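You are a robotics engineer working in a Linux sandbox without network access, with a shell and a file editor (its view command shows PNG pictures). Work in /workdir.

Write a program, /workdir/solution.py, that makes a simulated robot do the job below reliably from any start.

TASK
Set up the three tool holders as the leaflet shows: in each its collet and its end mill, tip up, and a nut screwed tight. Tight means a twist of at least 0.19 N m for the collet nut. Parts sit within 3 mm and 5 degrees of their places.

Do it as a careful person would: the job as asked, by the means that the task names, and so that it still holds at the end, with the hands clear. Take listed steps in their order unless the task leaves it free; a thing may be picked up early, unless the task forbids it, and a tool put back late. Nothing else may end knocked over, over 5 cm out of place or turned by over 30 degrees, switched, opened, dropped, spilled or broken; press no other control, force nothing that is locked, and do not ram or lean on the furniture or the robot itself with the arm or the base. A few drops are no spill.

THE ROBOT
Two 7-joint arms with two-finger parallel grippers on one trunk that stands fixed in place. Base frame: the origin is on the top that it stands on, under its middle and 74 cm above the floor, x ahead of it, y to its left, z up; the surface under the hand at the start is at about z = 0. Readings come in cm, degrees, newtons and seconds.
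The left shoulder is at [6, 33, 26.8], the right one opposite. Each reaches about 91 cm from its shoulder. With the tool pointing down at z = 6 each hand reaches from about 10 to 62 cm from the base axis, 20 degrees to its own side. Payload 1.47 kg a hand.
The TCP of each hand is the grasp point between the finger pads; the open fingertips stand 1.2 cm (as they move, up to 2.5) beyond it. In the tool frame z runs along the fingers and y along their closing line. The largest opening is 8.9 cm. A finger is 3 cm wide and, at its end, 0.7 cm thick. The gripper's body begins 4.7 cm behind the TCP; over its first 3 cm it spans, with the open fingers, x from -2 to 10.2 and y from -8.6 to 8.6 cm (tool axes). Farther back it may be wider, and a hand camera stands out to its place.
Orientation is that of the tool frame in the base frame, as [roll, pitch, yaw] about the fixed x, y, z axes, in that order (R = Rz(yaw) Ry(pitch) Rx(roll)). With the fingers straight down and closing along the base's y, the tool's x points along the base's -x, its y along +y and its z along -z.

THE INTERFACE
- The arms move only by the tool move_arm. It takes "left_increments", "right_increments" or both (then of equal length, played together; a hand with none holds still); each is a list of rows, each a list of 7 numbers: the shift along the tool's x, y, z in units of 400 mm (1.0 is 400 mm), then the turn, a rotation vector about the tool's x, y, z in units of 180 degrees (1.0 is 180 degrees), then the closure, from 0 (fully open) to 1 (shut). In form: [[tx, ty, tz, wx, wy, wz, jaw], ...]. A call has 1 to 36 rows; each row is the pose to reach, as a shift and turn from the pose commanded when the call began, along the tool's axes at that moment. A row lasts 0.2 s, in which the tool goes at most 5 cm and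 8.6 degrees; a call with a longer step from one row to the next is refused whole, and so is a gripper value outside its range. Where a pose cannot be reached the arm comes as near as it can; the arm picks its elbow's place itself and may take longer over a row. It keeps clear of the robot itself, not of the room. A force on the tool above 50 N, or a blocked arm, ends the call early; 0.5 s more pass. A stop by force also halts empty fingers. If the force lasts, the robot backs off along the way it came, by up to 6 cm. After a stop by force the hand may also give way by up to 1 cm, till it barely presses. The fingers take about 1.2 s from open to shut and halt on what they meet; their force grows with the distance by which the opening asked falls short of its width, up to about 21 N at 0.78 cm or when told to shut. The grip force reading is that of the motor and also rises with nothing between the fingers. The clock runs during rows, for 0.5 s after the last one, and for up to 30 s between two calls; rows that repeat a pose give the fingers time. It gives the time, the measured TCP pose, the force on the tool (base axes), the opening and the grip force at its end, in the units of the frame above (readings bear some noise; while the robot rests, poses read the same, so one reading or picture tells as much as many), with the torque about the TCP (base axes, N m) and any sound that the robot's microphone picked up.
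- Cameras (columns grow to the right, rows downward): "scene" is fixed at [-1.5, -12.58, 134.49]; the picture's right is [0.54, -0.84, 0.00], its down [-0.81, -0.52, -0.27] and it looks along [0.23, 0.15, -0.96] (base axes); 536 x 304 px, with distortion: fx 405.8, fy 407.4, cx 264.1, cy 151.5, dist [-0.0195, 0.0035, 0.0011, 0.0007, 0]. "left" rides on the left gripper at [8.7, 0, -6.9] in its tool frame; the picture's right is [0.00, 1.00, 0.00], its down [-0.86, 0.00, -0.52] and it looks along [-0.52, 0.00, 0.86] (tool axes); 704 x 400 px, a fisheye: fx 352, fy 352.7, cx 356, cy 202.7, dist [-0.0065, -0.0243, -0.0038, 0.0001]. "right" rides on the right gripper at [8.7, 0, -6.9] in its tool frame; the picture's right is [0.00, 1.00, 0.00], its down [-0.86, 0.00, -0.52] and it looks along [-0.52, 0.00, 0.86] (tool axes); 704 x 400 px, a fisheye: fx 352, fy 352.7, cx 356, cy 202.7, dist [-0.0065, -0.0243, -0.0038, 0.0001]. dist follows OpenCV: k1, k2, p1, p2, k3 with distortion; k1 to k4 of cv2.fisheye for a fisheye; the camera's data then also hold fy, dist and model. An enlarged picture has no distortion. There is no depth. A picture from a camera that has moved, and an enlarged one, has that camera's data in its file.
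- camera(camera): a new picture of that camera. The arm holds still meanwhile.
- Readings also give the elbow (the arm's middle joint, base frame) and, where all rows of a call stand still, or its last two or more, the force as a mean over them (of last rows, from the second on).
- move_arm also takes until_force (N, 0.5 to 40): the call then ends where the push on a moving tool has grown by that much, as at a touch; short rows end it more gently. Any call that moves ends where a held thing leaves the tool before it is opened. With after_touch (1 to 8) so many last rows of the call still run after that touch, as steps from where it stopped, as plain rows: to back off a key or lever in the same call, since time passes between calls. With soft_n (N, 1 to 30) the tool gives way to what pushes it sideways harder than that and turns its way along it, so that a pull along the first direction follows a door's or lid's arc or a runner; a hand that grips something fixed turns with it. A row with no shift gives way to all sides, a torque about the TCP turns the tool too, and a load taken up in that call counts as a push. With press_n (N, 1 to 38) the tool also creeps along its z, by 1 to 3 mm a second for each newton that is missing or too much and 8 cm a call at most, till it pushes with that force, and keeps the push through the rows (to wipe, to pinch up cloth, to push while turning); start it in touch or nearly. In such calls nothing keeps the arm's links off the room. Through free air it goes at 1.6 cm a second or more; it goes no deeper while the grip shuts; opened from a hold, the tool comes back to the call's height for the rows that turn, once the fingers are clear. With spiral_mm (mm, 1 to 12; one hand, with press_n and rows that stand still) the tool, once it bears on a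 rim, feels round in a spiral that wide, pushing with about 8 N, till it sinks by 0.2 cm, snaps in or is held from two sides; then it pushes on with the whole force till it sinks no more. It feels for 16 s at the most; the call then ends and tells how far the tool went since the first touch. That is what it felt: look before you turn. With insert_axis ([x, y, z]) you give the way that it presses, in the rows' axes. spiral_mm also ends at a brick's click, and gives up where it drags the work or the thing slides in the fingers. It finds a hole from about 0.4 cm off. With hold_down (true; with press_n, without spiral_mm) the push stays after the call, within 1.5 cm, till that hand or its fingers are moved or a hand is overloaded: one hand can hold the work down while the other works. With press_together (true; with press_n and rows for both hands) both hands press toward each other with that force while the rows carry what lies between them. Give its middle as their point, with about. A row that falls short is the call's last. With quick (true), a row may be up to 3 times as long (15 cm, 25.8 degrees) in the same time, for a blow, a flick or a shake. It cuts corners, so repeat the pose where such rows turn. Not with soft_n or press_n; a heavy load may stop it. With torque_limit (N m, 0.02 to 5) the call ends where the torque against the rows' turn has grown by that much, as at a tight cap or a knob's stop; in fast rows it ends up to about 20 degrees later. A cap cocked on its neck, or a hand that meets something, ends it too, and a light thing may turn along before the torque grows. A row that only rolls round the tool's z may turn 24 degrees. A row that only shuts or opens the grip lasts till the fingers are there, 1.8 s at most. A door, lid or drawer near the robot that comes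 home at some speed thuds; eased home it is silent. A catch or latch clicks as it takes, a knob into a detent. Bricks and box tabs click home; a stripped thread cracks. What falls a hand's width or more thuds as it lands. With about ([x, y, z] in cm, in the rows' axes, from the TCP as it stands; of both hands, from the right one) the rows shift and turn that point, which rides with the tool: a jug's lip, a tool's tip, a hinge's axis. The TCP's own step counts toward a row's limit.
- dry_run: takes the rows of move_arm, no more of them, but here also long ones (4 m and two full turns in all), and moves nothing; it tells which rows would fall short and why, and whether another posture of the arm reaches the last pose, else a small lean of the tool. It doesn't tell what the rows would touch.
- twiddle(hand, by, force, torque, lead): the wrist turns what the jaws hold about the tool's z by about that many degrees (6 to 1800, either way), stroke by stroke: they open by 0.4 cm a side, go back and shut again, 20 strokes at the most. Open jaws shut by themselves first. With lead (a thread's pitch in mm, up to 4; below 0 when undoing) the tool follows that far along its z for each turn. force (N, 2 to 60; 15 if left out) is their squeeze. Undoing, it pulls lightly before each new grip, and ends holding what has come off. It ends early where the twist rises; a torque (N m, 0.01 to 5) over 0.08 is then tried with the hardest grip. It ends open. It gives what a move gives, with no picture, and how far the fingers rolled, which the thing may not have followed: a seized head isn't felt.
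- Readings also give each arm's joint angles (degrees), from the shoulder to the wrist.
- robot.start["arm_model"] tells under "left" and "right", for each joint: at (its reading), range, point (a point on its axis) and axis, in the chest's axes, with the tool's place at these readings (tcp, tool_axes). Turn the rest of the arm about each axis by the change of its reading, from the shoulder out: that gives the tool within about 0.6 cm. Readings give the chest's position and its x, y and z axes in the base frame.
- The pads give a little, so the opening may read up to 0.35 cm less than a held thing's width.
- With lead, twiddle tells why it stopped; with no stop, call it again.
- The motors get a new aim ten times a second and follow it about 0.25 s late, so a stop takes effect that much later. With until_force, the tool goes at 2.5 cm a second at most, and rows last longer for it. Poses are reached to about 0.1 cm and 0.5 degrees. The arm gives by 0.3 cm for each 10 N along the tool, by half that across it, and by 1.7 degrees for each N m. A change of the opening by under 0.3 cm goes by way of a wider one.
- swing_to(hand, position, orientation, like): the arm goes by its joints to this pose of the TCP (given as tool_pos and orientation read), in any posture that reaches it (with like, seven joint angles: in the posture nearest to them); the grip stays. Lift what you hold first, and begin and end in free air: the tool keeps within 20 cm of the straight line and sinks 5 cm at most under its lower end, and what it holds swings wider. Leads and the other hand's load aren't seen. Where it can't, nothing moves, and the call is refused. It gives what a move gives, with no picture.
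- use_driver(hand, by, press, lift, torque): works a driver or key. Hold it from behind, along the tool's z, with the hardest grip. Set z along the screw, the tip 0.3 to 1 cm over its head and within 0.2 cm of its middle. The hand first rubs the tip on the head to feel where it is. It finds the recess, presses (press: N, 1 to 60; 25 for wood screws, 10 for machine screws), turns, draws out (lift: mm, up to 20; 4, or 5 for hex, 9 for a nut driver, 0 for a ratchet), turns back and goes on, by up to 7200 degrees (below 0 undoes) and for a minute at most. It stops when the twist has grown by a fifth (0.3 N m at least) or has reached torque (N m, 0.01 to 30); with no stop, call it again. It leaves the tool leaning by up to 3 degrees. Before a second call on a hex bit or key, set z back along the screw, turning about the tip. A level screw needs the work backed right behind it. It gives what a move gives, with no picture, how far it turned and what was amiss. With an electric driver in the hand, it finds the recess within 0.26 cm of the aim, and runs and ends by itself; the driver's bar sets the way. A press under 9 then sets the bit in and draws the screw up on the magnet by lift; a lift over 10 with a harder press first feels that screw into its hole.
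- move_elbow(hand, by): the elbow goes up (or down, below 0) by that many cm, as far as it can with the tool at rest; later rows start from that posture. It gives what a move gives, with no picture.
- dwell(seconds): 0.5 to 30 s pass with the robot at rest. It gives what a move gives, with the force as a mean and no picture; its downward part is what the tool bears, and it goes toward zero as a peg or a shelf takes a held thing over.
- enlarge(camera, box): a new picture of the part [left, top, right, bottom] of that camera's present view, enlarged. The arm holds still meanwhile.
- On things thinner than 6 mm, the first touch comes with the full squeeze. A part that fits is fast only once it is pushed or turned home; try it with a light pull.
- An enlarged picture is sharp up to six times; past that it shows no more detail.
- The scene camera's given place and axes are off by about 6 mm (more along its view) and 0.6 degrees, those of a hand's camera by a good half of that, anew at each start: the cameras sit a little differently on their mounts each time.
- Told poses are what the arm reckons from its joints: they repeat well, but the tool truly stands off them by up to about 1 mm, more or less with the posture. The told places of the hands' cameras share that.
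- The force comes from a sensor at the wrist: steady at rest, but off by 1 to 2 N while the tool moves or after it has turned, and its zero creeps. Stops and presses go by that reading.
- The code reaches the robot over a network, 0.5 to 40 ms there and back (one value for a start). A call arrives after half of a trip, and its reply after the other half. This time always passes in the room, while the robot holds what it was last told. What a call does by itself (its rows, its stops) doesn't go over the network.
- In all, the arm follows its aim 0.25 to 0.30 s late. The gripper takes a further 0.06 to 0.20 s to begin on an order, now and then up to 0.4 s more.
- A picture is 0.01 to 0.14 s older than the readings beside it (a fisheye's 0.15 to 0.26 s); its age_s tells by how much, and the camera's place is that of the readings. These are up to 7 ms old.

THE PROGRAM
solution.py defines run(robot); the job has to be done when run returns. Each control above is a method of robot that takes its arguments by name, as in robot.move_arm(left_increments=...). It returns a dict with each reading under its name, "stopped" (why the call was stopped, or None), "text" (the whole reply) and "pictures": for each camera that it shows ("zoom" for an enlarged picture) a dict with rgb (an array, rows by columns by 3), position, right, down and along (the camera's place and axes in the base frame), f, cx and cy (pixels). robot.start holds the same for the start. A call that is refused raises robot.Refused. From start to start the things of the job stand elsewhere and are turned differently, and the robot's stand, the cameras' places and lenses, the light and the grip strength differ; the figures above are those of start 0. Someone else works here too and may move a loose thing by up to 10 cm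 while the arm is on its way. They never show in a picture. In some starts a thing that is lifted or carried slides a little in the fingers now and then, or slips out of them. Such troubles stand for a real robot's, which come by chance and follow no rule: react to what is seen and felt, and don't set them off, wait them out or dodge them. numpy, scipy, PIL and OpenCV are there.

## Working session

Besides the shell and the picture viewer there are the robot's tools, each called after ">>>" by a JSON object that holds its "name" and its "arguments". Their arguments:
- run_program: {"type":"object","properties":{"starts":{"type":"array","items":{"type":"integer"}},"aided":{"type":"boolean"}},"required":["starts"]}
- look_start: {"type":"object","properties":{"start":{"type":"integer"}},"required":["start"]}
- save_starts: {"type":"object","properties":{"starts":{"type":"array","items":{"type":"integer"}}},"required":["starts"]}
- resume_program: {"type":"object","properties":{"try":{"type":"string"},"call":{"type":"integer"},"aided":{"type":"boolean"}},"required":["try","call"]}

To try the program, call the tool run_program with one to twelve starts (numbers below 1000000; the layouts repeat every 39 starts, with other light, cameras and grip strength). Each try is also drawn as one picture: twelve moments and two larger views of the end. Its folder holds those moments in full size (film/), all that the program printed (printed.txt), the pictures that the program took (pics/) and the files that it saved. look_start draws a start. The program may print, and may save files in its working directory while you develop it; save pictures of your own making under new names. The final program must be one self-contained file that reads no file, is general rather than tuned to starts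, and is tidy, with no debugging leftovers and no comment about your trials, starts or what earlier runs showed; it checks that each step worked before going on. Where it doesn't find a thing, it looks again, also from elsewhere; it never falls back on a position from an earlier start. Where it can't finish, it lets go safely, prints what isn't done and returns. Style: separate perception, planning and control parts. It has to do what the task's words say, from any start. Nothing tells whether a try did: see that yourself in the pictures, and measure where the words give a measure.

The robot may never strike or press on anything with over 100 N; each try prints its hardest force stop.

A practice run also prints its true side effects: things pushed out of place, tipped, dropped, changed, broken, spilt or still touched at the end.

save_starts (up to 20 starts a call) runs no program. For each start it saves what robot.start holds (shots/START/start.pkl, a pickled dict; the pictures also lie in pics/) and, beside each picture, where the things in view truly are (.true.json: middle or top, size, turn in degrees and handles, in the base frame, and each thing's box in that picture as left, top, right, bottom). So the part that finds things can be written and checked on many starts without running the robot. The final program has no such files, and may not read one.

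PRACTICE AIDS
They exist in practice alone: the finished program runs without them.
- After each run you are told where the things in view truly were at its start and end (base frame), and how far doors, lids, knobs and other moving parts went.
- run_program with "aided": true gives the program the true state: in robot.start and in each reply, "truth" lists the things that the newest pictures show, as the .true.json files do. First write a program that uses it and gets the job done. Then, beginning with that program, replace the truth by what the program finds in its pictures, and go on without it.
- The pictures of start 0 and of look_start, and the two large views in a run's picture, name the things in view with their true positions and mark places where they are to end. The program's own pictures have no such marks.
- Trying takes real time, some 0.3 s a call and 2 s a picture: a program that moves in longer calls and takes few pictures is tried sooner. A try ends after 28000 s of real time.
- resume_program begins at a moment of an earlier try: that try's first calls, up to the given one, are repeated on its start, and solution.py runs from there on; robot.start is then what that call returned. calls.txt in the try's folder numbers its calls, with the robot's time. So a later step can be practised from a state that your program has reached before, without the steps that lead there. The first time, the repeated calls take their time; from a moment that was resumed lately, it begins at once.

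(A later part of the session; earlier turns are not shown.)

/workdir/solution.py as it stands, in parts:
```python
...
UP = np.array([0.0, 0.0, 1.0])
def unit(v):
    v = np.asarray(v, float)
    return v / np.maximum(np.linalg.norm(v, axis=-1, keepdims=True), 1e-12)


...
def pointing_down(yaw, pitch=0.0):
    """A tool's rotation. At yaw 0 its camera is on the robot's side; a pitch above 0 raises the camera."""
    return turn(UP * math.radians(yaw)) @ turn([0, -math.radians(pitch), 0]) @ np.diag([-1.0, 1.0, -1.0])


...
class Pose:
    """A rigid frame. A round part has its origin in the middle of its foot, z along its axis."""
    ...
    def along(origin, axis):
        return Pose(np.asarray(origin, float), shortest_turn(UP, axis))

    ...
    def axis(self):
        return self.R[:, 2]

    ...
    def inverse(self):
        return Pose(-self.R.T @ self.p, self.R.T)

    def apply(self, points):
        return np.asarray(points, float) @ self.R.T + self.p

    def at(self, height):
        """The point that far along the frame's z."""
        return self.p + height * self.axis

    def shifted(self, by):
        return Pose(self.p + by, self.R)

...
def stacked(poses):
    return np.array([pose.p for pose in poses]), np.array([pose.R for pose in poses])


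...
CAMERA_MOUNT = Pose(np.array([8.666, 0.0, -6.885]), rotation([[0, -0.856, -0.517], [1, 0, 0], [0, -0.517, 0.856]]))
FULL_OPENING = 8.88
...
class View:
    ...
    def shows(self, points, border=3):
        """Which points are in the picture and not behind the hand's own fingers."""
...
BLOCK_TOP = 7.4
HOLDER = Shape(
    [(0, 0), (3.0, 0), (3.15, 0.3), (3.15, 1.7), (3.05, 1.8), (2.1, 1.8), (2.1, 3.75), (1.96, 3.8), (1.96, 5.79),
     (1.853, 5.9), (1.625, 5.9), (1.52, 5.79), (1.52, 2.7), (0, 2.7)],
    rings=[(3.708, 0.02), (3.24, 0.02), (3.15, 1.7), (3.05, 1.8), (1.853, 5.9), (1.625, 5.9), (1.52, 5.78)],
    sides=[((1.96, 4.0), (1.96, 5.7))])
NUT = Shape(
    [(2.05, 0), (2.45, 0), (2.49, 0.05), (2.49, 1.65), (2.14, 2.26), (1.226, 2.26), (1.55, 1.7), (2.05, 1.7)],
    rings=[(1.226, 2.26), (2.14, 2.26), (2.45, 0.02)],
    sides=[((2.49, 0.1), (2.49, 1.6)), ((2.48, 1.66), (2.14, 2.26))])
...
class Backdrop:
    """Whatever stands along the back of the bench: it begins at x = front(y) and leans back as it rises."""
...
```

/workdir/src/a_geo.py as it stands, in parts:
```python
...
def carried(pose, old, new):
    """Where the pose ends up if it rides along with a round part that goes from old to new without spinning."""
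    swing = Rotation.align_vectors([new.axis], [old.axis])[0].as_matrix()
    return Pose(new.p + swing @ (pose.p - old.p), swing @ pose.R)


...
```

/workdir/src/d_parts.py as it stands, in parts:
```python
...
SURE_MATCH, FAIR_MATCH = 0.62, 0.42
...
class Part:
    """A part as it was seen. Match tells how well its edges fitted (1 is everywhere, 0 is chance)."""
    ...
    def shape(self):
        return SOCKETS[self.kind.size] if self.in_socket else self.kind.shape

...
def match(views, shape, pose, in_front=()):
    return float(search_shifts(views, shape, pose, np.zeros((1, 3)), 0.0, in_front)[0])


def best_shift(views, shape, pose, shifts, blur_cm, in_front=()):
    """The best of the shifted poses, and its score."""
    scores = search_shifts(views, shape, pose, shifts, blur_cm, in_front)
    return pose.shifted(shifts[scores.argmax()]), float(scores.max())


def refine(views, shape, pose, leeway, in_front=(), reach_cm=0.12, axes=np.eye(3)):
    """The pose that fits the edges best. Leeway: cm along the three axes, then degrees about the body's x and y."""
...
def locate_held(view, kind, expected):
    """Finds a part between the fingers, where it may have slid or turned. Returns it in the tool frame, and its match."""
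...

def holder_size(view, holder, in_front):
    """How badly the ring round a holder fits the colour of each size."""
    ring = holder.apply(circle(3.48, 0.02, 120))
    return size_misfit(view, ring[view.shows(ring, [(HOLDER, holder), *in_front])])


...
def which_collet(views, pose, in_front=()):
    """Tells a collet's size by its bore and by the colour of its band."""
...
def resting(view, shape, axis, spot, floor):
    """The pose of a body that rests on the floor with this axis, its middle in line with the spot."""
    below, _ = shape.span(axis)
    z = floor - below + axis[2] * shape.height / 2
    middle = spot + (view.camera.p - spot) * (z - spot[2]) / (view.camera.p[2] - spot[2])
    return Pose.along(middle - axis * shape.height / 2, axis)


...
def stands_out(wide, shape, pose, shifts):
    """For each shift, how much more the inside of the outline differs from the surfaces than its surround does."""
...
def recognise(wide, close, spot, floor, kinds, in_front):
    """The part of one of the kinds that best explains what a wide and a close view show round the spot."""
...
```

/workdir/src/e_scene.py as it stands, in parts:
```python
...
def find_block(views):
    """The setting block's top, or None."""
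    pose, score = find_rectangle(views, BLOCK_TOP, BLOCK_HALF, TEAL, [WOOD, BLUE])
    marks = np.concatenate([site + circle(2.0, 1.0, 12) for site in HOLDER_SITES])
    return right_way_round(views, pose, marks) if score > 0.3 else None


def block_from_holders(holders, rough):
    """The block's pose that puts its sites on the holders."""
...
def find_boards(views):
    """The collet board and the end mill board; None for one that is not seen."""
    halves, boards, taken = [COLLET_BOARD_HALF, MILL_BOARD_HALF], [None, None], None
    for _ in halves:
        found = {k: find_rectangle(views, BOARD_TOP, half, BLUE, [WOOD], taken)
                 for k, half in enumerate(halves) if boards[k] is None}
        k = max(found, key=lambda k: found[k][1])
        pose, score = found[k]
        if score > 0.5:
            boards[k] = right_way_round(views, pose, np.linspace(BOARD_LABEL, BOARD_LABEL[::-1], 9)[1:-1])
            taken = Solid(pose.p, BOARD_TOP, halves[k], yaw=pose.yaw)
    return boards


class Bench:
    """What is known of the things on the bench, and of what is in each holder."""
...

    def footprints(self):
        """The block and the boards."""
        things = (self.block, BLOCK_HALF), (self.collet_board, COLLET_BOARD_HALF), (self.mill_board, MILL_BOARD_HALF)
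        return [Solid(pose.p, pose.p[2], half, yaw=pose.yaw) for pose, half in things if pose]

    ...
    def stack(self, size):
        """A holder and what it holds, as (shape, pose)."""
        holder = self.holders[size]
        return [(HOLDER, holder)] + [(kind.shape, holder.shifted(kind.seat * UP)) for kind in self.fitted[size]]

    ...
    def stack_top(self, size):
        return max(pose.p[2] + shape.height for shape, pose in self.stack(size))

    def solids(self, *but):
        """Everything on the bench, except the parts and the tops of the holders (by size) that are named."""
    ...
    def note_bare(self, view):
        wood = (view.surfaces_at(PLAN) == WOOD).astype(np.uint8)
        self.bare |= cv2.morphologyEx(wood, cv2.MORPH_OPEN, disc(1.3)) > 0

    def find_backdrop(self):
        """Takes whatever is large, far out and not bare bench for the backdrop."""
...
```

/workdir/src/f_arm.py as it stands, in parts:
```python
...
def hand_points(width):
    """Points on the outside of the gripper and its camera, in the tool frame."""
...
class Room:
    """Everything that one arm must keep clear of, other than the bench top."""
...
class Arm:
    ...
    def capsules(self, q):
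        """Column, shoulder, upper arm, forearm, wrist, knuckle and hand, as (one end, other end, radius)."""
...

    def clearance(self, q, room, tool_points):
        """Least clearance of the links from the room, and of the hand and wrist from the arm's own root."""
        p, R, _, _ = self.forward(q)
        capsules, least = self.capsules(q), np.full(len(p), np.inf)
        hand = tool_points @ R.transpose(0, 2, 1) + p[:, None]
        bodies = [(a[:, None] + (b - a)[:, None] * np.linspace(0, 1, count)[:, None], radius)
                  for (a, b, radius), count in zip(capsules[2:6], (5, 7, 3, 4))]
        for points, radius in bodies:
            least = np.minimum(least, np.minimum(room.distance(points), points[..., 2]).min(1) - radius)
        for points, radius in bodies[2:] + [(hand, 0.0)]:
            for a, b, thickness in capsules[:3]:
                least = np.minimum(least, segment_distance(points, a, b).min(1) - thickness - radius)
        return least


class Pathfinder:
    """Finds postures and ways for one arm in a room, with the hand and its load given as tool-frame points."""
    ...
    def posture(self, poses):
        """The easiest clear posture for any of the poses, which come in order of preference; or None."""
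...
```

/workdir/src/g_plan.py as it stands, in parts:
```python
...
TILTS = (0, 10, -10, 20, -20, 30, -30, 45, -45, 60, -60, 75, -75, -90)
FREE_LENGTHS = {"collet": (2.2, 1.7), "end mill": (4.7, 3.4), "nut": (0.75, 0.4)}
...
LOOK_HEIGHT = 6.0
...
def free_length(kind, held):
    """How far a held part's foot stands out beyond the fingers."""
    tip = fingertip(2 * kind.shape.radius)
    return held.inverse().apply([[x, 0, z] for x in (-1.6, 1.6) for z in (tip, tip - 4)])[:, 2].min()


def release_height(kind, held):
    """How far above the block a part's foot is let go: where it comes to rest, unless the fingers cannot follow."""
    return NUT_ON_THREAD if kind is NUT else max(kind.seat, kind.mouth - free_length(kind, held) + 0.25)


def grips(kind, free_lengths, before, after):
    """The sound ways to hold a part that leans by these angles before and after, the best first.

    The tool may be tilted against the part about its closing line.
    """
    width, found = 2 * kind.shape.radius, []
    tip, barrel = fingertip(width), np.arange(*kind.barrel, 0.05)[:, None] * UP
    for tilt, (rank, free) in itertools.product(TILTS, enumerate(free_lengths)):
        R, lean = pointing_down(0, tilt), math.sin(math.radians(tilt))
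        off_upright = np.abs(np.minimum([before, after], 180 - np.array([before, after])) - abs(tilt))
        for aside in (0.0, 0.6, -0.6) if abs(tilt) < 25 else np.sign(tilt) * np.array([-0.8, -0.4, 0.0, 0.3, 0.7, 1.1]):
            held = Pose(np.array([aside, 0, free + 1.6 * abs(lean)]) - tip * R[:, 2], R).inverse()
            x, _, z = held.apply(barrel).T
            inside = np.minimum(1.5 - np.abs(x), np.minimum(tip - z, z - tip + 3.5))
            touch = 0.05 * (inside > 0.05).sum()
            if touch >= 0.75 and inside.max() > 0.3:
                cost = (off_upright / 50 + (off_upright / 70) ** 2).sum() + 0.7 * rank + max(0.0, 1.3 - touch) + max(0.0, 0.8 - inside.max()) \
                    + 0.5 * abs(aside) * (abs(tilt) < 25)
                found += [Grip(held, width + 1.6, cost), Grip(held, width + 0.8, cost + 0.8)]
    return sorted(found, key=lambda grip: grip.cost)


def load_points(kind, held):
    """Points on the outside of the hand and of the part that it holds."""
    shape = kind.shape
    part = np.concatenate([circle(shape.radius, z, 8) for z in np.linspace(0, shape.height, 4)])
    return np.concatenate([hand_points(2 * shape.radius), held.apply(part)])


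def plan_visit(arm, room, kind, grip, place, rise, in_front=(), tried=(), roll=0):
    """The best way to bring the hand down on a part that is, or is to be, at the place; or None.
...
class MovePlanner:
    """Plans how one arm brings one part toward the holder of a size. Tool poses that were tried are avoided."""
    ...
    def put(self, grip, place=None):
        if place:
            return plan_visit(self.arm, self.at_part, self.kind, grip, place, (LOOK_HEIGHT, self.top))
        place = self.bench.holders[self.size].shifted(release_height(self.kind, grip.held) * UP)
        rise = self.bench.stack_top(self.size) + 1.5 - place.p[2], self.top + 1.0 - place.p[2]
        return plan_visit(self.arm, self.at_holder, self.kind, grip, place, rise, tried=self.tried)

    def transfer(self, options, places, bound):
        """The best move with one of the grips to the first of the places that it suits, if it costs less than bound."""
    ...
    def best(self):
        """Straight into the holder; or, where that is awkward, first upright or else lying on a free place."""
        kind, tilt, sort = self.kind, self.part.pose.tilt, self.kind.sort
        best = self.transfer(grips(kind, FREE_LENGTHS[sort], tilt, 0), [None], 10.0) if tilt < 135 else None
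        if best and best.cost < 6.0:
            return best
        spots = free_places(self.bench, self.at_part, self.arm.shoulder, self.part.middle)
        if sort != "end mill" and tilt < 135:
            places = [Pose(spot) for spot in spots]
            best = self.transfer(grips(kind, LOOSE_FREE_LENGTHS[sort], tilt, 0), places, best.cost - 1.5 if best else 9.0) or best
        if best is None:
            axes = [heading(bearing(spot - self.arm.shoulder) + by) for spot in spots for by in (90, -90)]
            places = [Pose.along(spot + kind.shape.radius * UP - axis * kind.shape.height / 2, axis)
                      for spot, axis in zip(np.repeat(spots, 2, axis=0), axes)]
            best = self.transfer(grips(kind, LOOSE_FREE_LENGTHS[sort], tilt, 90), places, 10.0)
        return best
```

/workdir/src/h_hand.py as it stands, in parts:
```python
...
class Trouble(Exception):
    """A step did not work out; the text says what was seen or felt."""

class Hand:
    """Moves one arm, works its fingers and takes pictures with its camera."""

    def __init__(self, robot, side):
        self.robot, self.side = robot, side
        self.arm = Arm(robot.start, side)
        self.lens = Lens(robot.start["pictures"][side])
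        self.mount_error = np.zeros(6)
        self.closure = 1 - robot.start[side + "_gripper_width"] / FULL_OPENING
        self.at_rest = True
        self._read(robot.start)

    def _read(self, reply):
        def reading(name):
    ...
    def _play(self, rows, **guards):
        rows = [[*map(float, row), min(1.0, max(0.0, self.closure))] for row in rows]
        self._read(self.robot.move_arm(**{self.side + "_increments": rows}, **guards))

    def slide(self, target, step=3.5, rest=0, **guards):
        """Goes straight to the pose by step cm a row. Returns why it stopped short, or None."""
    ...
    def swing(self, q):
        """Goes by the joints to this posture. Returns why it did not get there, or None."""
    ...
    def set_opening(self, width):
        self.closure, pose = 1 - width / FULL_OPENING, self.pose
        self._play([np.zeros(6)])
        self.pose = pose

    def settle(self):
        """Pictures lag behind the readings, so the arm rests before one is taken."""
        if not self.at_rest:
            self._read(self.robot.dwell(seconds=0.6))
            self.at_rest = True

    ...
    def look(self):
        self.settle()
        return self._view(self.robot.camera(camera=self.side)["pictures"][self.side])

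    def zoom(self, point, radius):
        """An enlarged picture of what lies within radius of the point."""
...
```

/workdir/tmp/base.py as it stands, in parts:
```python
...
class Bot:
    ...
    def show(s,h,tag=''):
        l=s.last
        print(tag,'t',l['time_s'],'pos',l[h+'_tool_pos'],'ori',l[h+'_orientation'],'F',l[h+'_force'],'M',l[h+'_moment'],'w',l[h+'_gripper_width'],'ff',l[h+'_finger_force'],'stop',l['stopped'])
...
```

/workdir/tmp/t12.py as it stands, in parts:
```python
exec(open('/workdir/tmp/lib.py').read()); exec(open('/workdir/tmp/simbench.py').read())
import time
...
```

```bash
cd /workdir && python - <<'EOF'
def sub(f,a,b,n=1):
    s=open(f).read(); assert a in s,(f,a); open(f,'w').write(s.replace(a,b,n))
sub('src/g_plan.py','def grips(kind, free_lengths, before, after):','def grips(kind, free_lengths, before, after, most_tilt=90):')
sub('src/g_plan.py','itertools.product(TILTS, enumerate(free_lengths))','itertools.product([t for t in TILTS if abs(t) <= most_tilt], enumerate(free_lengths))')
sub('src/g_plan.py','''        best = self.transfer(grips(kind, FREE_LENGTHS[sort], tilt, 0), [None], 10.0) if tilt < 135 else None
''','''        options = grips(kind, FREE_LENGTHS[sort], tilt, 0, 90 if sort == "end mill" else 45)
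        best = self.transfer(options, [None], 10.0) if tilt < 135 else None
''')
sub('src/f_arm.py','''    def clearance(self, q, room, tool_points):''','''    def bulk(self, q):
        """The capsules of one posture."""
        return [(a[0], b[0], radius) for a, b, radius in self.capsules(q)]

    def clearance(self, q, room, tool_points):''')
sub('src/h_hand.py','''        self.at_rest = True
        self._read(robot.start)
''','''        self.at_rest = True
        self.kind = self.held = None   # what it holds, and its pose in the tool frame
        self._read(robot.start)
''')
sub('src/h_hand.py','''    def settle(self):''','''    def bulk(self):
        return load_points(self.kind, self.held) if self.kind else hand_points(self.width)

    def grips(self, kind):
        """Whether the fingers stand as they do on such a part."""
        return abs(self.width - 2 * kind.shape.radius + 0.08) < 0.3

    def screw(self, degrees, torque):
        """Turns a nut on along its thread. Returns whether it came to the torque."""
        self._read(self.robot.twiddle(hand=self.side, by=degrees, lead=THREAD_PITCH_MM, torque=torque))
        self.closure, self.at_rest = 1 - self.width / FULL_OPENING, False
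        return "torque asked for" in (self.stopped or "")

    def feel_in(self):
        """Feels round in a spiral for the hole under what the hand holds, and pushes it in."""
        self._play([np.zeros(6)] * 3, press_n=8, spiral_mm=4, insert_axis=(-self.pose.R[2]).tolist())
        self.at_rest = False

    def settle(self):''')
sub('src/d_parts.py','''def holder_size(''','''def locate_loose(view, part, reach, floor, in_front):
    """Finds a part again within reach of where it was; one that stands flat is set exactly on the floor."""
    pose, _ = locate([view], part.shape, part.pose, reach, 0.3 if part.in_socket else 6, in_front)
    if part.in_socket or (pose.tilt < 2.5 and abs(pose.p[2] - floor) < 0.35):
        pose = refine([view], part.shape, resting(view, part.shape, UP, pose.at(part.shape.height / 2), floor),
                      (0.2, 0.2, 0.02, 0.1, 0.1), in_front)
    return replace(part, pose=pose, match=match([view], part.shape, pose, in_front))


def locate_fitted(view, kind, holder, in_front):
    """Finds how high a part stands in or on a holder. Returns its pose and its match."""
    heights = np.arange(kind.seat - 0.4, kind.mouth + 0.3, 0.04)[:, None] * UP
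    pose, _ = best_shift([view], kind.shape, holder, heights, 0.03, in_front)
    pose = refine([view], kind.shape, pose, (0.02, 0.02, 0.2, 1.5, 1.5), in_front)
    return pose, match([view], kind.shape, pose, in_front)


def holder_size(''')
EOF
cat > src/i_crew.py <<'EOF'


# ======================================================================================
# Control: getting about, and looking for things
# ======================================================================================

class Crew:
    """Takes the two hands about the bench. One works while the other waits at its own side."""

    def __init__(self, robot):
        self.hands = [Hand(robot, side) for side in ("left", "right")]
        self.bench = Bench([hand.arm.shoulder * [1, 1, 0] for hand in self.hands])
        empty = Room([], Backdrop(), [])
        self.waiting = {hand: Pathfinder(hand.arm, empty, hand.bulk()).posture([stations(hand.arm)[0][-1]])
                        for hand in self.hands}

    def other(self, hand):
        return self.hands[1 - self.hands.index(hand)]

    def nearest_first(self, point):
        return sorted(self.hands, key=lambda hand: np.linalg.norm(point - hand.arm.shoulder))

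    def other_arm(self, hand):
        """The bulk of the other arm where it waits."""
        other = self.other(hand)
        return other.arm.bulk(self.waiting[other])

    def room(self, hand, *but):
        return Room(self.bench.solids(*but), self.bench.backdrop, self.other_arm(hand))

    def _swing(self, hand, goal):
        other = self.other(hand)
        room = Room(self.bench.solids(), self.bench.backdrop, other.arm.bulk(other.q))
        for _ in range(3):
            route = Pathfinder(hand.arm, room, hand.bulk()).route(hand.q, goal)
            why = next(filter(None, (hand.swing(q) for q in route)), None) if route else "no clear way is found"
            if why is None:
                return
            if hand.kind and not hand.grips(hand.kind):
                break
            hand.slide(hand.pose.shifted(np.clip(32 - hand.pose.p[2], 0, 5) * UP), until_force=GENTLE)
        raise Trouble(f"the {hand.side} hand does not get there: {why}")

    def send_aside(self, hand):
        if np.abs(hand.q - self.waiting[hand]).max() > 0.2:
            self._swing(hand, self.waiting[hand])

    def travel(self, hand, q):
        self.send_aside(self.other(hand))
        self._swing(hand, q)

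    def go(self, hand, poses):
        """Takes the hand to the first of the poses that suits it. Returns whether it got there."""
        q = Pathfinder(hand.arm, self.room(hand), hand.bulk()).posture(poses)
        if q is None:
            return False
        try:
            self.travel(hand, q)
        except Trouble:
            return False
        return True


class Scout:
    """Keeps the knowledge of the bench up to date with the hands' cameras."""

    def __init__(self, crew):
        self.crew, self.bench, self.calibrated = crew, crew.bench, set()

    def survey(self):
        """Looks over the whole bench and finds the block, the holders and the boards anew."""
        bench, wides = self.bench, []
        for rank in range(3):
            for hand in self.crew.hands[::-1]:
                wides += [hand.look() for pose in stations(hand.arm)[rank] if self.crew.go(hand, [pose])]
            block = find_block(wides) if wides else None
            if block:
                bench.block, (bench.collet_board, bench.mill_board) = block, find_boards(wides)
                bench.bare[:] = False
                for wide in wides:
                    bench.note_bare(wide)
                bench.find_backdrop()
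                if self.find_holders():
                    return
        raise Trouble("the setting block with its holders is not found")

    def find_holders(self):
        """Measures the holders and tells their sizes by their rings. Returns whether all three were found."""
        bench = self.bench
        for hand in self.crew.hands:
            side = np.sign(hand.arm.shoulder[1])
            if not self.crew.go(hand, [gaze(bench.block.p[0], bench.block.p[1] - 5 * side, 90 * side)]):
                continue
            holders, misfits = [], []
            for site in bench.block.apply(HOLDER_SITES):
                view = hand.zoom(site + 3 * UP, 6.5)
                pose, score = locate([view], HOLDER, Pose(site), 1.6, 0.1, [])
                if score > FAIR_MATCH * 0.7:
                    holders.append(Pose(pose.p + (view.camera.p - pose.p) * (BLOCK_TOP - pose.p[2]) / (view.camera.p[2] - pose.p[2])))
                    misfits.append(holder_size(view, pose, []))
            if len(holders) == 3:
                sizes = min(itertools.permutations(SIZES), key=lambda sizes: sum(m[s] for m, s in zip(misfits, sizes)))
                bench.holders = dict(zip(sizes, holders))
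                bench.block = block_from_holders(holders, bench.block)
                return True
        return False

    def calibrate(self, hand):
        """Finds how a hand's camera sits on its mount, by looking at an empty holder with the hand turned three ways."""
        side = np.sign(hand.arm.shoulder[1])
        for size in sorted(SIZES, key=lambda size: np.linalg.norm(self.bench.holders[size].p - [30, 10 * side, 0])):
            holder, views, seen = self.bench.holders[size], [], []
            for yaw in side * np.array([150, 45, -60]):
                if self.crew.go(hand, [Pose(holder.at(15.0), pointing_down(yaw + by)) for by in (0, -20, 20)]):
                    view = hand.zoom(holder.at(3), 5.5)
                    pose, score = locate([view], HOLDER, holder, 1.4, 1.0, [])
                    if score > FAIR_MATCH:
                        views.append(view)
                        seen.append(pose)
            if len(views) == 3:
                hand.mount_error, self.bench.holders[size] = calibrate(views, seen)
                return
        raise Trouble(f"the {hand.side} camera cannot be calibrated")

    def review(self, hand, kinds):
        """Takes a wide picture and looks closely at whatever in it is not yet known and may be one of the kinds."""
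        bench, wide = self.bench, hand.look()
        bench.note_bare(wide)

        def is_near(point):
            return np.linalg.norm((point - wide.camera.p)[:2]) < 0.62 * (wide.camera.p - point)[2] + 3 \
                and wide.shows(point[None], [(BLOCK, bench.block)], 25)[0]

        for size in SIZES if bench.mill_board else ():
            site = bench.mill_board.apply(SOCKET_SITES[size])
            if MILLS[size] in kinds and not bench.loose(MILLS[size]) and is_near(site + 3 * UP):
                view = hand.zoom(site + 3 * UP, 5.5)
                part = locate_loose(view, Part(MILLS[size], Pose(site), 0.0, True), 1.5, BOARD_TOP, bench.in_front())
                if part.match > FAIR_MATCH and is_in_socket(view, part):
                    bench.note(part)
        looked_at = []
        while True:
            spots = [(point, floor) for sure, point, floor in bench.spots(wide) if sure > 0.3 and is_near(point)
                     and all(np.linalg.norm(point - other) > 2.0 for other in looked_at)]
            if not spots or len(looked_at) > 6:
                return
            point, floor = spots[0]
            looked_at.append(point)
            part = recognise(wide, hand.zoom(point, 5.5), point, floor, kinds, bench.in_front())
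            if part.match > FAIR_MATCH and stands_out(wide, part.shape, part.pose, np.zeros((1, 3)))[0] > 0.3:
                bench.note(part)

    def search(self, kinds, enough, ranks):
        """Goes from station to station till enough() holds. Returns whether it does."""
        for rank, hand in itertools.product(ranks, self.crew.hands):
            for pose in stations(hand.arm)[rank]:
                if enough():
                    return True
                if self.crew.go(hand, [pose]):
                    self.review(hand, kinds)
        return enough()

    def confirm(self, hand, part, reach):
        """Measures a part afresh from where the hand is, and notes it."""
        bench = self.bench
        bench.parts.remove(part)
        view = hand.zoom(part.middle, max(part.shape.radius, part.shape.height / 2) + reach + 1.0)
        seen = locate_loose(view, part, reach, bench.floor(part.middle), bench.in_front())
        if seen.match < FAIR_MATCH or (seen.in_socket and not is_in_socket(view, seen)):
            raise Trouble(f"the {part.kind.name} is not where it was")
        if seen.kind.sort == "collet":
            seen = replace(seen, kind=which_collet([view], seen.pose, bench.in_front()))
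        bench.note(seen)
        if seen.kind is not part.kind:
            raise Trouble(f"this is the {seen.kind.name}, not the {part.kind.name}")
        return seen

    def sight_holder(self, hand, size, reach):
        """Measures a holder afresh, past whatever the hand holds, and notes it. Returns the picture."""
        bench = self.bench
        view = hand.zoom(bench.holders[size].at(4), 5.0 + reach)
        in_front = bench.in_front(size) + bench.stack(size)[1:] + ([(hand.kind.shape, view.tool * hand.held)] if hand.kind else [])
        pose, score = locate([view], HOLDER, bench.holders[size], reach, 0.1, in_front)
        if score < FAIR_MATCH:
            raise Trouble(f"the {size} holder is not where it was")
        bench.holders[size] = Pose(pose.p)
        return view
EOF
cat > src/j_job.py <<'EOF'


# ======================================================================================
# Control: the job
# ======================================================================================

class Job:
    """Follows the leaflet: all collets, then all end mills, then the nuts."""

    def __init__(self, robot):
        self.crew = Crew(robot)
        self.bench, self.scout = self.crew.bench, Scout(self.crew)
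        self.tight = set()

    def run(self):
        self.scout.survey()
        for hand in self.crew.hands:
            self.scout.calibrate(hand)
        self.scout.search(self.wanted(), self.all_found, [0])
        for kinds in (COLLETS, MILLS):
            for size in SIZES:
                self.fit(kinds[size], size)
        for size in SIZES:
            self.fit(NUT, size)
            self.tighten(size)

    def wanted(self):
        """The kinds of the parts that are not yet fitted, one entry for each part."""
        return [kind for size in SIZES for kind in (COLLETS[size], MILLS[size], NUT) if kind not in self.bench.fitted[size]]

    def all_found(self):
        wanted = self.wanted()
        return all(len(self.bench.loose(kind)) >= wanted.count(kind) for kind in wanted)

    def find(self, kind):
        """The loose parts of this kind; the bench is searched if none is known."""
        def found():
            return self.bench.loose(kind)
        if not self.scout.search(self.wanted(), found, [0]):
            self.scout.survey()
            if not self.scout.search(self.wanted(), found, [0, 1, 2]):
                raise Stuck(f"the {kind.name} is not found")
        return found()

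    def plan(self, kind, size, tried):
        """A part of this kind, the hand for it and the move."""
        parts = sorted(self.find(kind), key=lambda part: part.pose.tilt - min(
            np.linalg.norm(part.middle - base) for base in self.bench.bases))
        for part in parts:
            for hand in self.crew.nearest_first(part.middle):
                move = MovePlanner(self.bench, hand.arm, self.crew.other_arm(hand), part, size, tried).best()
                if move:
                    return part, hand, move
        raise Stuck(f"no way is found to take the {kind.name} to its holder")

    def fit(self, kind, size):
        """Gets a part into the holder of this size, whatever detours that takes."""
        tried = []
        for _ in range(10):
            part, hand, move = self.plan(kind, size, tried)
            try:
                part = self.pick(hand, part, move, tried)
                if move.place is None:
                    return self.insert(hand, size, move, tried)
                self.set_down(hand, move.put.q, move.place, move.grip.opening)
            except Trouble as trouble:
                print(f"{kind.name}: {trouble}")
                self.recover(hand, part, move)
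        raise Stuck(f"the {kind.name} does not go into its holder")

    def recover(self, hand, part, move):
        """Leaves the hand empty and up, and looks at what lies round it."""
        try:
            if hand.kind and hand.grips(hand.kind):
                self.rise(hand)
                self.set_down(hand, move.pick.q, part.pose, move.grip.opening)
        except Trouble as trouble:
            print(f"{part.kind.name}: {trouble}")
        hand.kind = None
        hand.set_opening(max(hand.width, move.grip.opening))
        self.rise(hand)
        self.scout.review(hand, self.wanted())

    def rise(self, hand):
        """Takes the hand straight up till it and its load are above everything."""
        lowest = hand.pose.apply(hand.bulk())[:, 2].min()
        by = max(self.bench.stack_top(size) for size in SIZES) + 1.5 - lowest
        if by > 0.5:
            hand.slide(hand.pose.shifted(by * UP), step=2.5)

    def check_hold(self, hand):
        if not hand.grips(hand.kind):
            raise Trouble("it has slipped out of the fingers")

    def pick(self, hand, part, move, tried):
        """Takes a part up. Returns it as it last lay."""
        planned, grip = part.pose, move.grip
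        self.crew.travel(hand, move.pick.q)
        hover = hand.pose
        hand.set_opening(grip.opening)
        part = self.scout.confirm(hand, part, 1.5)
        self.scout.review(hand, self.wanted())
        for height in (LOOK_HEIGHT, 0.0):
            work = carried(move.pick.work, planned, part.pose)
            if self.crew.room(hand, part).clearance(*stacked([work]), hand_points(grip.opening))[0] < 0.1:
                raise Trouble("it lies otherwise than planned for")
            if height:
                why = hand.slide(work.shifted(height * UP), step=2.0, rest=3)
                part = part if why else self.scout.confirm(hand, part, 0.5)
            else:
                along_pads = unit(UP - work.R[:, 1] * work.R[2, 1])
                why = hand.slide(work.shifted(4.5 * along_pads)) or hand.slide(work, step=0.6, until_force=GENTLE)
            if why:
                tried.append(move.pick.work)
                raise Trouble(f"the hand does not get down to it: {why}")
        hand.set_opening(0.0)
        self.bench.parts.remove(part)
        if not hand.grips(part.kind):
            raise Trouble(f"the fingers stand at {hand.width:.1f} cm")
        hand.kind, hand.held = part.kind, centred(work.inverse() * part.pose)
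        why = hand.slide(work.shifted(3.0 * UP), step=0.6, until_force=2 * GENTLE) \
            or hand.slide(work.shifted((hover.p - work.p)[2] * UP), step=2.0)
        self.check_hold(hand)
        if why:
            raise Trouble(f"it does not come up: {why}")
        return part

    def sight_load(self, hand):
        """Measures how the part sits in the fingers."""
        self.check_hold(hand)
        kind = hand.kind
        view = hand.zoom((hand.pose * hand.held).at(min(2.5, kind.shape.height / 2)), 4.2)
        held, score = locate_held(view, kind, hand.held)
        if score > FAIR_MATCH:
            hand.held = held

    def bring(self, hand, foot, **how):
        """Moves the held part straight to this pose. Returns why it stopped short, or None."""
        why = hand.slide(carried(hand.pose, hand.pose * hand.held, foot), **how)
        self.check_hold(hand)
        return why

    def let_go(self, hand, opening):
        hand.set_opening(opening)
        hand.kind = None

    def set_down(self, hand, q, place, opening):
        """Puts the held part down at a place on the bench, coming from the posture q above it."""
        kind = hand.kind
        self.crew.travel(hand, q)
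        self.sight_load(hand)
        self.bring(hand, place.shifted(3.5 * UP), step=2.0, rest=3)
        self.sight_load(hand)
        self.bring(hand, place.shifted(3.2 * UP))
        self.bring(hand, place.shifted(-0.4 * UP), step=0.3, until_force=GENTLE / 2)
        self.bench.note(Part(kind, hand.pose * hand.held, FAIR_MATCH, kind.sort == "end mill" and place.tilt < 10))
        self.let_go(hand, opening)
        self.rise(hand)

    def insert(self, hand, size, move, tried):
        """Puts the held part into the holder of this size, lets go of it and checks that it sits."""
        kind, bench = hand.kind, self.bench
        self.crew.travel(hand, move.put.q)
        self.sight_load(hand)
        self.scout.sight_holder(hand, size, 1.2)
        heights = [bench.stack_top(size) - BLOCK_TOP + 1.0] + [kind.mouth + 1.0] * (kind is NUT)
        for attempt in range(4):
            for height in heights:
                why = self.bring(hand, bench.holders[size].shifted(height * UP), step=0.8, rest=3, until_force=GENTLE)
                if why:
                    tried.append(move.put.work)
                    raise Trouble(f"it does not get to the holder: {why}")
                self.sight_load(hand)
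                self.scout.sight_holder(hand, size, 0.3)
                self.bring(hand, bench.holders[size].shifted(height * UP))
            heights = heights[-1:]
            holder, release = bench.holders[size], release_height(kind, hand.held)
            if release > kind.mouth - 0.45:
                raise Trouble("too little of it stands out of the fingers")
            beyond = 0.3 if release in (kind.seat, NUT_ON_THREAD) else 0.0
            self.bring(hand, holder.shifted((release - beyond) * UP), step=0.3, until_force=GENTLE)
            if attempt >= 1 and (hand.pose * hand.held).p[2] - holder.p[2] > release + 0.28:
                hand.feel_in()
                self.check_hold(hand)
            if (hand.pose * hand.held).p[2] - holder.p[2] < release + 0.28:
                break
        else:
            tried.append(move.put.work)
            raise Trouble("it is blocked at the holder's mouth")
        self.let_go(hand, move.grip.opening)
        hand.slide(hand.pose.shifted(max(LOOK_HEIGHT, bench.stack_top(size) - hand.pose.p[2] + 3) * UP), step=1.5, rest=3)
        view = self.scout.sight_holder(hand, size, 0.3)
        pose, score = locate_fitted(view, kind, bench.holders[size], bench.in_front())
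        height = pose.p[2] - bench.holders[size].p[2]
        if score < FAIR_MATCH * 0.8:
            raise Trouble("it is not seen in the holder")
        if height > (NUT_ON_THREAD if kind is NUT else kind.seat) + 0.22 or pose.tilt > 4:
            bench.note(Part(kind, pose, score))
            raise Trouble(f"it sits {height - kind.seat:.1f} cm too high")
        bench.fitted[size].append(kind)
        self.rise(hand)

    def tighten(self, size):
        """Screws the nut on a holder down till it takes the torque, and checks its height."""
        bench, grip = self.bench, replace(grips(NUT, [0.75], 0, 0)[0], opening=7.4)
        plans = []
        for hand in self.crew.nearest_first(bench.holders[size].p):
            visit = plan_visit(hand.arm, self.crew.room(hand, size), NUT, grip, bench.holders[size].shifted(NUT_ON_THREAD * UP),
                               (LOOK_HEIGHT + 1, LOOK_HEIGHT + 2), roll=105)
            plans += [(visit.cost + np.linalg.norm(hand.pose.p - visit.work.p) / 60, hand.side, hand, visit)] if visit else []
        if not plans:
            raise Stuck(f"no hand has room to turn the nut on the {size} holder")
        _, _, hand, visit = min(plans)
        self.crew.travel(hand, visit.q)
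        hand.set_opening(grip.opening)
        for _ in range(3):
            height, at_torque = self.nut_height(hand, size), False
            for _ in range(6):
                place = bench.holders[size].shifted(max(height, NUT.seat + 0.1) * UP)
                work = Pose(place.p, visit.work.R) .shifted(visit.work.R @ -grip.held.p)
                why = hand.slide(work.shifted(max(0.0, (hand.pose.p - work.p)[2]) * UP)) or hand.slide(work, step=0.6, until_force=GENTLE)
                if why:
                    raise Stuck(f"the hand does not get down to the nut: {why}")
                at_torque = hand.screw(360, TIGHT_TORQUE)
                if hand.stopped:
                    break
                height -= THREAD_PITCH_MM / 10
            hand.set_opening(grip.opening)
            hand.slide(work.shifted((LOOK_HEIGHT + 1) * UP), step=1.5, rest=3)
            if at_torque and self.nut_height(hand, size) < NUT.seat + 0.15:
                self.tight.add(size)
                return self.rise(hand)
        raise Stuck(f"the nut on the {size} holder does not come tight")

    def nut_height(self, hand, size):
        view = self.scout.sight_holder(hand, size, 0.6)
        holder = self.bench.holders[size]
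        pose, score = locate_fitted(view, NUT, holder, self.bench.stack(size)[1:2])
        if score < FAIR_MATCH:
            raise Stuck(f"the nut is not seen on the {size} holder")
        return pose.p[2] - holder.p[2]

    def left_to_do(self):
        return [f"the {kind.name} is not in the {size} holder" for size in SIZES for kind in (COLLETS[size], MILLS[size], NUT)
                if kind not in self.bench.fitted[size]] + [f"the nut of the {size} holder is not tight" for size in SIZES if size not in self.tight]

    def withdraw(self):
        for hand in self.crew.hands:
            try:
                self.crew.send_aside(hand)
            except Trouble as trouble:
                print(trouble)


def run(robot):
    job = Job(robot)
    try:
        job.run()
    except (Trouble, Stuck) as trouble:
        print(f"Giving up: {trouble}")
    job.withdraw()
    print("Not done: " + "; ".join(job.left_to_do()) if job.left_to_do() else "All three holders are set up and tight.")
EOF
python - <<'EOF'
def sub(f,a,b,n=1):
    s=open(f).read(); assert a in s,(f,a); open(f,'w').write(s.replace(a,b,n))
import os; os.chdir('/workdir')
sub('src/h_hand.py','''class Hand:''','''class Stuck(Exception):
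    """The job cannot be finished."""


GENTLE = 6.0         # newtons at which a guarded move ends
TIGHT_TORQUE = 0.3   # newton metres, safely above the 0.19 that count as tight


class Hand:''')
sub('src/e_scene.py','''    def footprints(self):''','''    def loose(self, kind):
        return [part for part in self.parts if part.kind is kind]

    def note(self, part):
        """Adds a part, in place of whatever was believed to be there, or to be this part."""
        self.parts = [old for old in self.parts if np.linalg.norm(old.middle - part.middle) > 1.8
                      and (old.kind is not part.kind or old.kind is NUT)] + [part]

    def footprints(self):''')
sub('src/d_parts.py','''def locate_fitted(''','''def is_in_socket(view, part):
    """Whether an end mill stands in the socket that was found."""
    outer = part.shape.radius
    return match([view], part.kind.shape, part.pose, [(Box([-outer, -outer, 0], [outer, outer, 2.6]), part.pose)]) > 0.3


def locate_fitted(''')
sub('src/g_plan.py','''def release_height(''','''def centred(held):
    """The pose that a part takes once the fingers have shut on it: midway between the pads and flat against them."""
    return carried(held, held, Pose.along(held.p * [1, 0, 1], held.axis * [1, 0, 1]))


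def release_height(''')
open('src/g_plan.py','a').write('''

def gaze(x, y, yaw):
    """The tool pose whose camera looks down from high above this point."""
    R = pointing_down(yaw, -10)
    return Pose(np.array([x, y, 38.0]) - R @ CAMERA_MOUNT.p, R)


def stations(arm):
    """Three ranks of poses to look at the bench from: the usual ones, then those for a closer search."""
    side = np.sign(arm.shoulder[1])
    return ([gaze(30, side * y, side * 90) for y in (-6, 8, 22, 36)],
            [gaze(x, side * y, side * 90) for x, ys in ((18, (16, 4, -8)), (43, (-6, 8, 22, 36))) for y in ys],
            [gaze(x, side * y, -side * 90) for x, ys in ((24, (46, 30, 14)), (40, (14, 30, 46))) for y in ys])
''')
EOF
cat > tmp/dbg.py <<'EOF'


# ---------------- debugging harness (not part of the solution)
import pickle, time, traceback
np.set_printoptions(suppress=True,precision=2,linewidth=200)
LOG=open('log.txt','w'); STATE={'t':0,'truth':[],'n':0,'tag':''}
_print=print
def log(*a): _print('%6.1f'%STATE['t'],*a,file=LOG,flush=True)
def print(*a): log('PRINT',*a); _print('%.0f'%STATE['t'],*a)
class Spy:
    def __init__(s,r): s._r=r; s.start=r.start; s.Refused=r.Refused
    def __getattr__(s,n):
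        def f(**k):
            rep=getattr(s._r,n)(**k); STATE['t']=rep.get('time_s',STATE['t']); STATE['rep']=rep
            if rep.get('truth'): STATE['truth']=rep['truth']
            extra=[l for l in rep.get('text','').split('\n') if l and not l.startswith(('left_','right_','left ','right ','chest','time_s','stopped: None'))]
            if n not in('camera','enlarge') and (rep.get('stopped') or extra):
                h=k.get('hand') or ('left' if 'left_increments' in k else 'right')
                log('   ',n,h,rep[h+'_tool_pos'],'F',rep[h+'_force'],'w',rep[h+'_gripper_width'],str(rep.get('stopped'))[:110],[e[:160] for e in extra if not e.startswith('stopped')])
            return rep
        return f
_v=Hand._view
def _view(self,picture):
    STATE['n']+=1; name='v%03d'%STATE['n']
    cv2.imwrite(name+'.jpg',picture['rgb'][:,:,::-1],[1,97])
    pickle.dump({**{k:v for k,v in picture.items() if k!='rgb'},'width':self.width,'q':self.q,'he':self.mount_error,'side':self.side,'held':self.held and (self.held.p,self.held.R),'kind':self.kind and self.kind.name,'truth':STATE['truth']},open(name+'.pkl','wb'))
    return _v(self,picture)
Hand._view=_view
def near(p):
    T=[t for t in STATE['truth'] if 'centre' in t and t['name'].endswith(('collet','nut','mill'))]
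    if not T: return ''
    t=min(T,key=lambda t:np.linalg.norm(p-t['centre'])); return '| true %s d=%s t%s'%(t['name'],p-t['centre'],t['tilt'])
def P(part): return '%s %s t%.1f m%.2f %s'%(part.kind.name,part.middle,part.pose.tilt,part.match,near(part.middle))
def wrap(owner,name,show=None,enter=None):
    g=globals(); f=getattr(owner,name) if owner else g[name]
    def w(*a,**k):
        if enter: log(name,enter(*a))
        t=time.process_time(); r=f(*a,**k)
        if show: log('  ',name,'v%03d'%STATE['n'],'%.1fs'%(time.process_time()-t),show(r,*a))
        return r
    setattr(owner,name,w) if owner else g.__setitem__(name,w)
wrap(None,'recognise',lambda r,w,c,spot,*a:P(r)+' so%.2f spot%s'%(stands_out(w,r.shape,r.pose,np.zeros((1,3)))[0],spot))
wrap(None,'locate_loose',lambda r,*a:P(r))
wrap(None,'is_in_socket',lambda r,v,p:'%.2f'%match([v],p.kind.shape,p.pose,[(Box([-p.shape.radius]*2+[0],[p.shape.radius]*2+[2.6]),p.pose)]))
wrap(None,'locate_held',lambda r,v,k,e:'%s ax%s m%.2f change %s %s'%(r[0].p,r[0].axis,r[1],r[0].p-e.p,near((v.tool*r[0]).at(k.shape.height/2))))
wrap(None,'locate_fitted',lambda r,v,k,h,*a:'%s %s t%.1f m%.2f %s'%(k.name,r[0].p-h.p,r[0].tilt,r[1],near(r[0].at(k.shape.height/2))))
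_loc=locate
def locate(views,shape,guess,*a):
    r=_loc(views,shape,guess,*a)
    if shape is HOLDER: log('   holder v%03d'%STATE['n'],r[0].p,'moved',r[0].p-guess.p,'m%.2f'%r[1])
    return r
wrap(None,'calibrate',lambda r,*a:'%s %s deg %s'%(r[0][:3],np.degrees(r[0][3:]),r[1].p))
wrap(Scout,'survey',lambda r,s:'block %s %.0f boards %s holders %s'%(s.bench.block.p,s.bench.block.yaw,[b and (b.p,round(b.yaw)) for b in(s.bench.collet_board,s.bench.mill_board)],{k:v.p for k,v in s.bench.holders.items()}))
def M(r,*a):
    part,h,m=r; g=m.grip
    return '%s %s %s gt%.0f fr%.1f o%.1f c%.1f+%.1f+%.1f q%s q%s'%(h.side,P(part),'->%s t%.0f'%(m.place.p,m.place.tilt) if m.place else '',math.degrees(math.asin(np.clip(-g.held.axis[0],-1,1))),free_length(part.kind,g.held),g.opening,g.cost,m.pick.cost,m.put.cost,np.degrees(m.pick.q).round(),np.degrees(m.put.q).round())
wrap(Job,'plan',M)
wrap(Job,'fit',None,lambda s,k,z:k.name+' '+z)
wrap(Job,'tighten',None,lambda s,z:z)
for n in('insert','set_down','recover'): wrap(Job,n,None,lambda s,h,*a:'%s w%.2f'%(h.side,h.width))
wrap(Job,'let_go',None,lambda s,h,*a:'foot %s F%s'%((h.pose*h.held).p,h.force))
wrap(Hand,'feel_in',None,lambda h:'')
_run=run
def run(robot):
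    try: _run(Spy(robot))
    except Exception: log(traceback.format_exc()); _print(traceback.format_exc()[-1500:])
    log('end')
EOF
cat src/*.py tmp/dbg.py > solution.py; python -c "import solution" ; rm -f log.txt; python -m pyflakes solution.py 2>/dev/null | head
```

```text
(no output)
```

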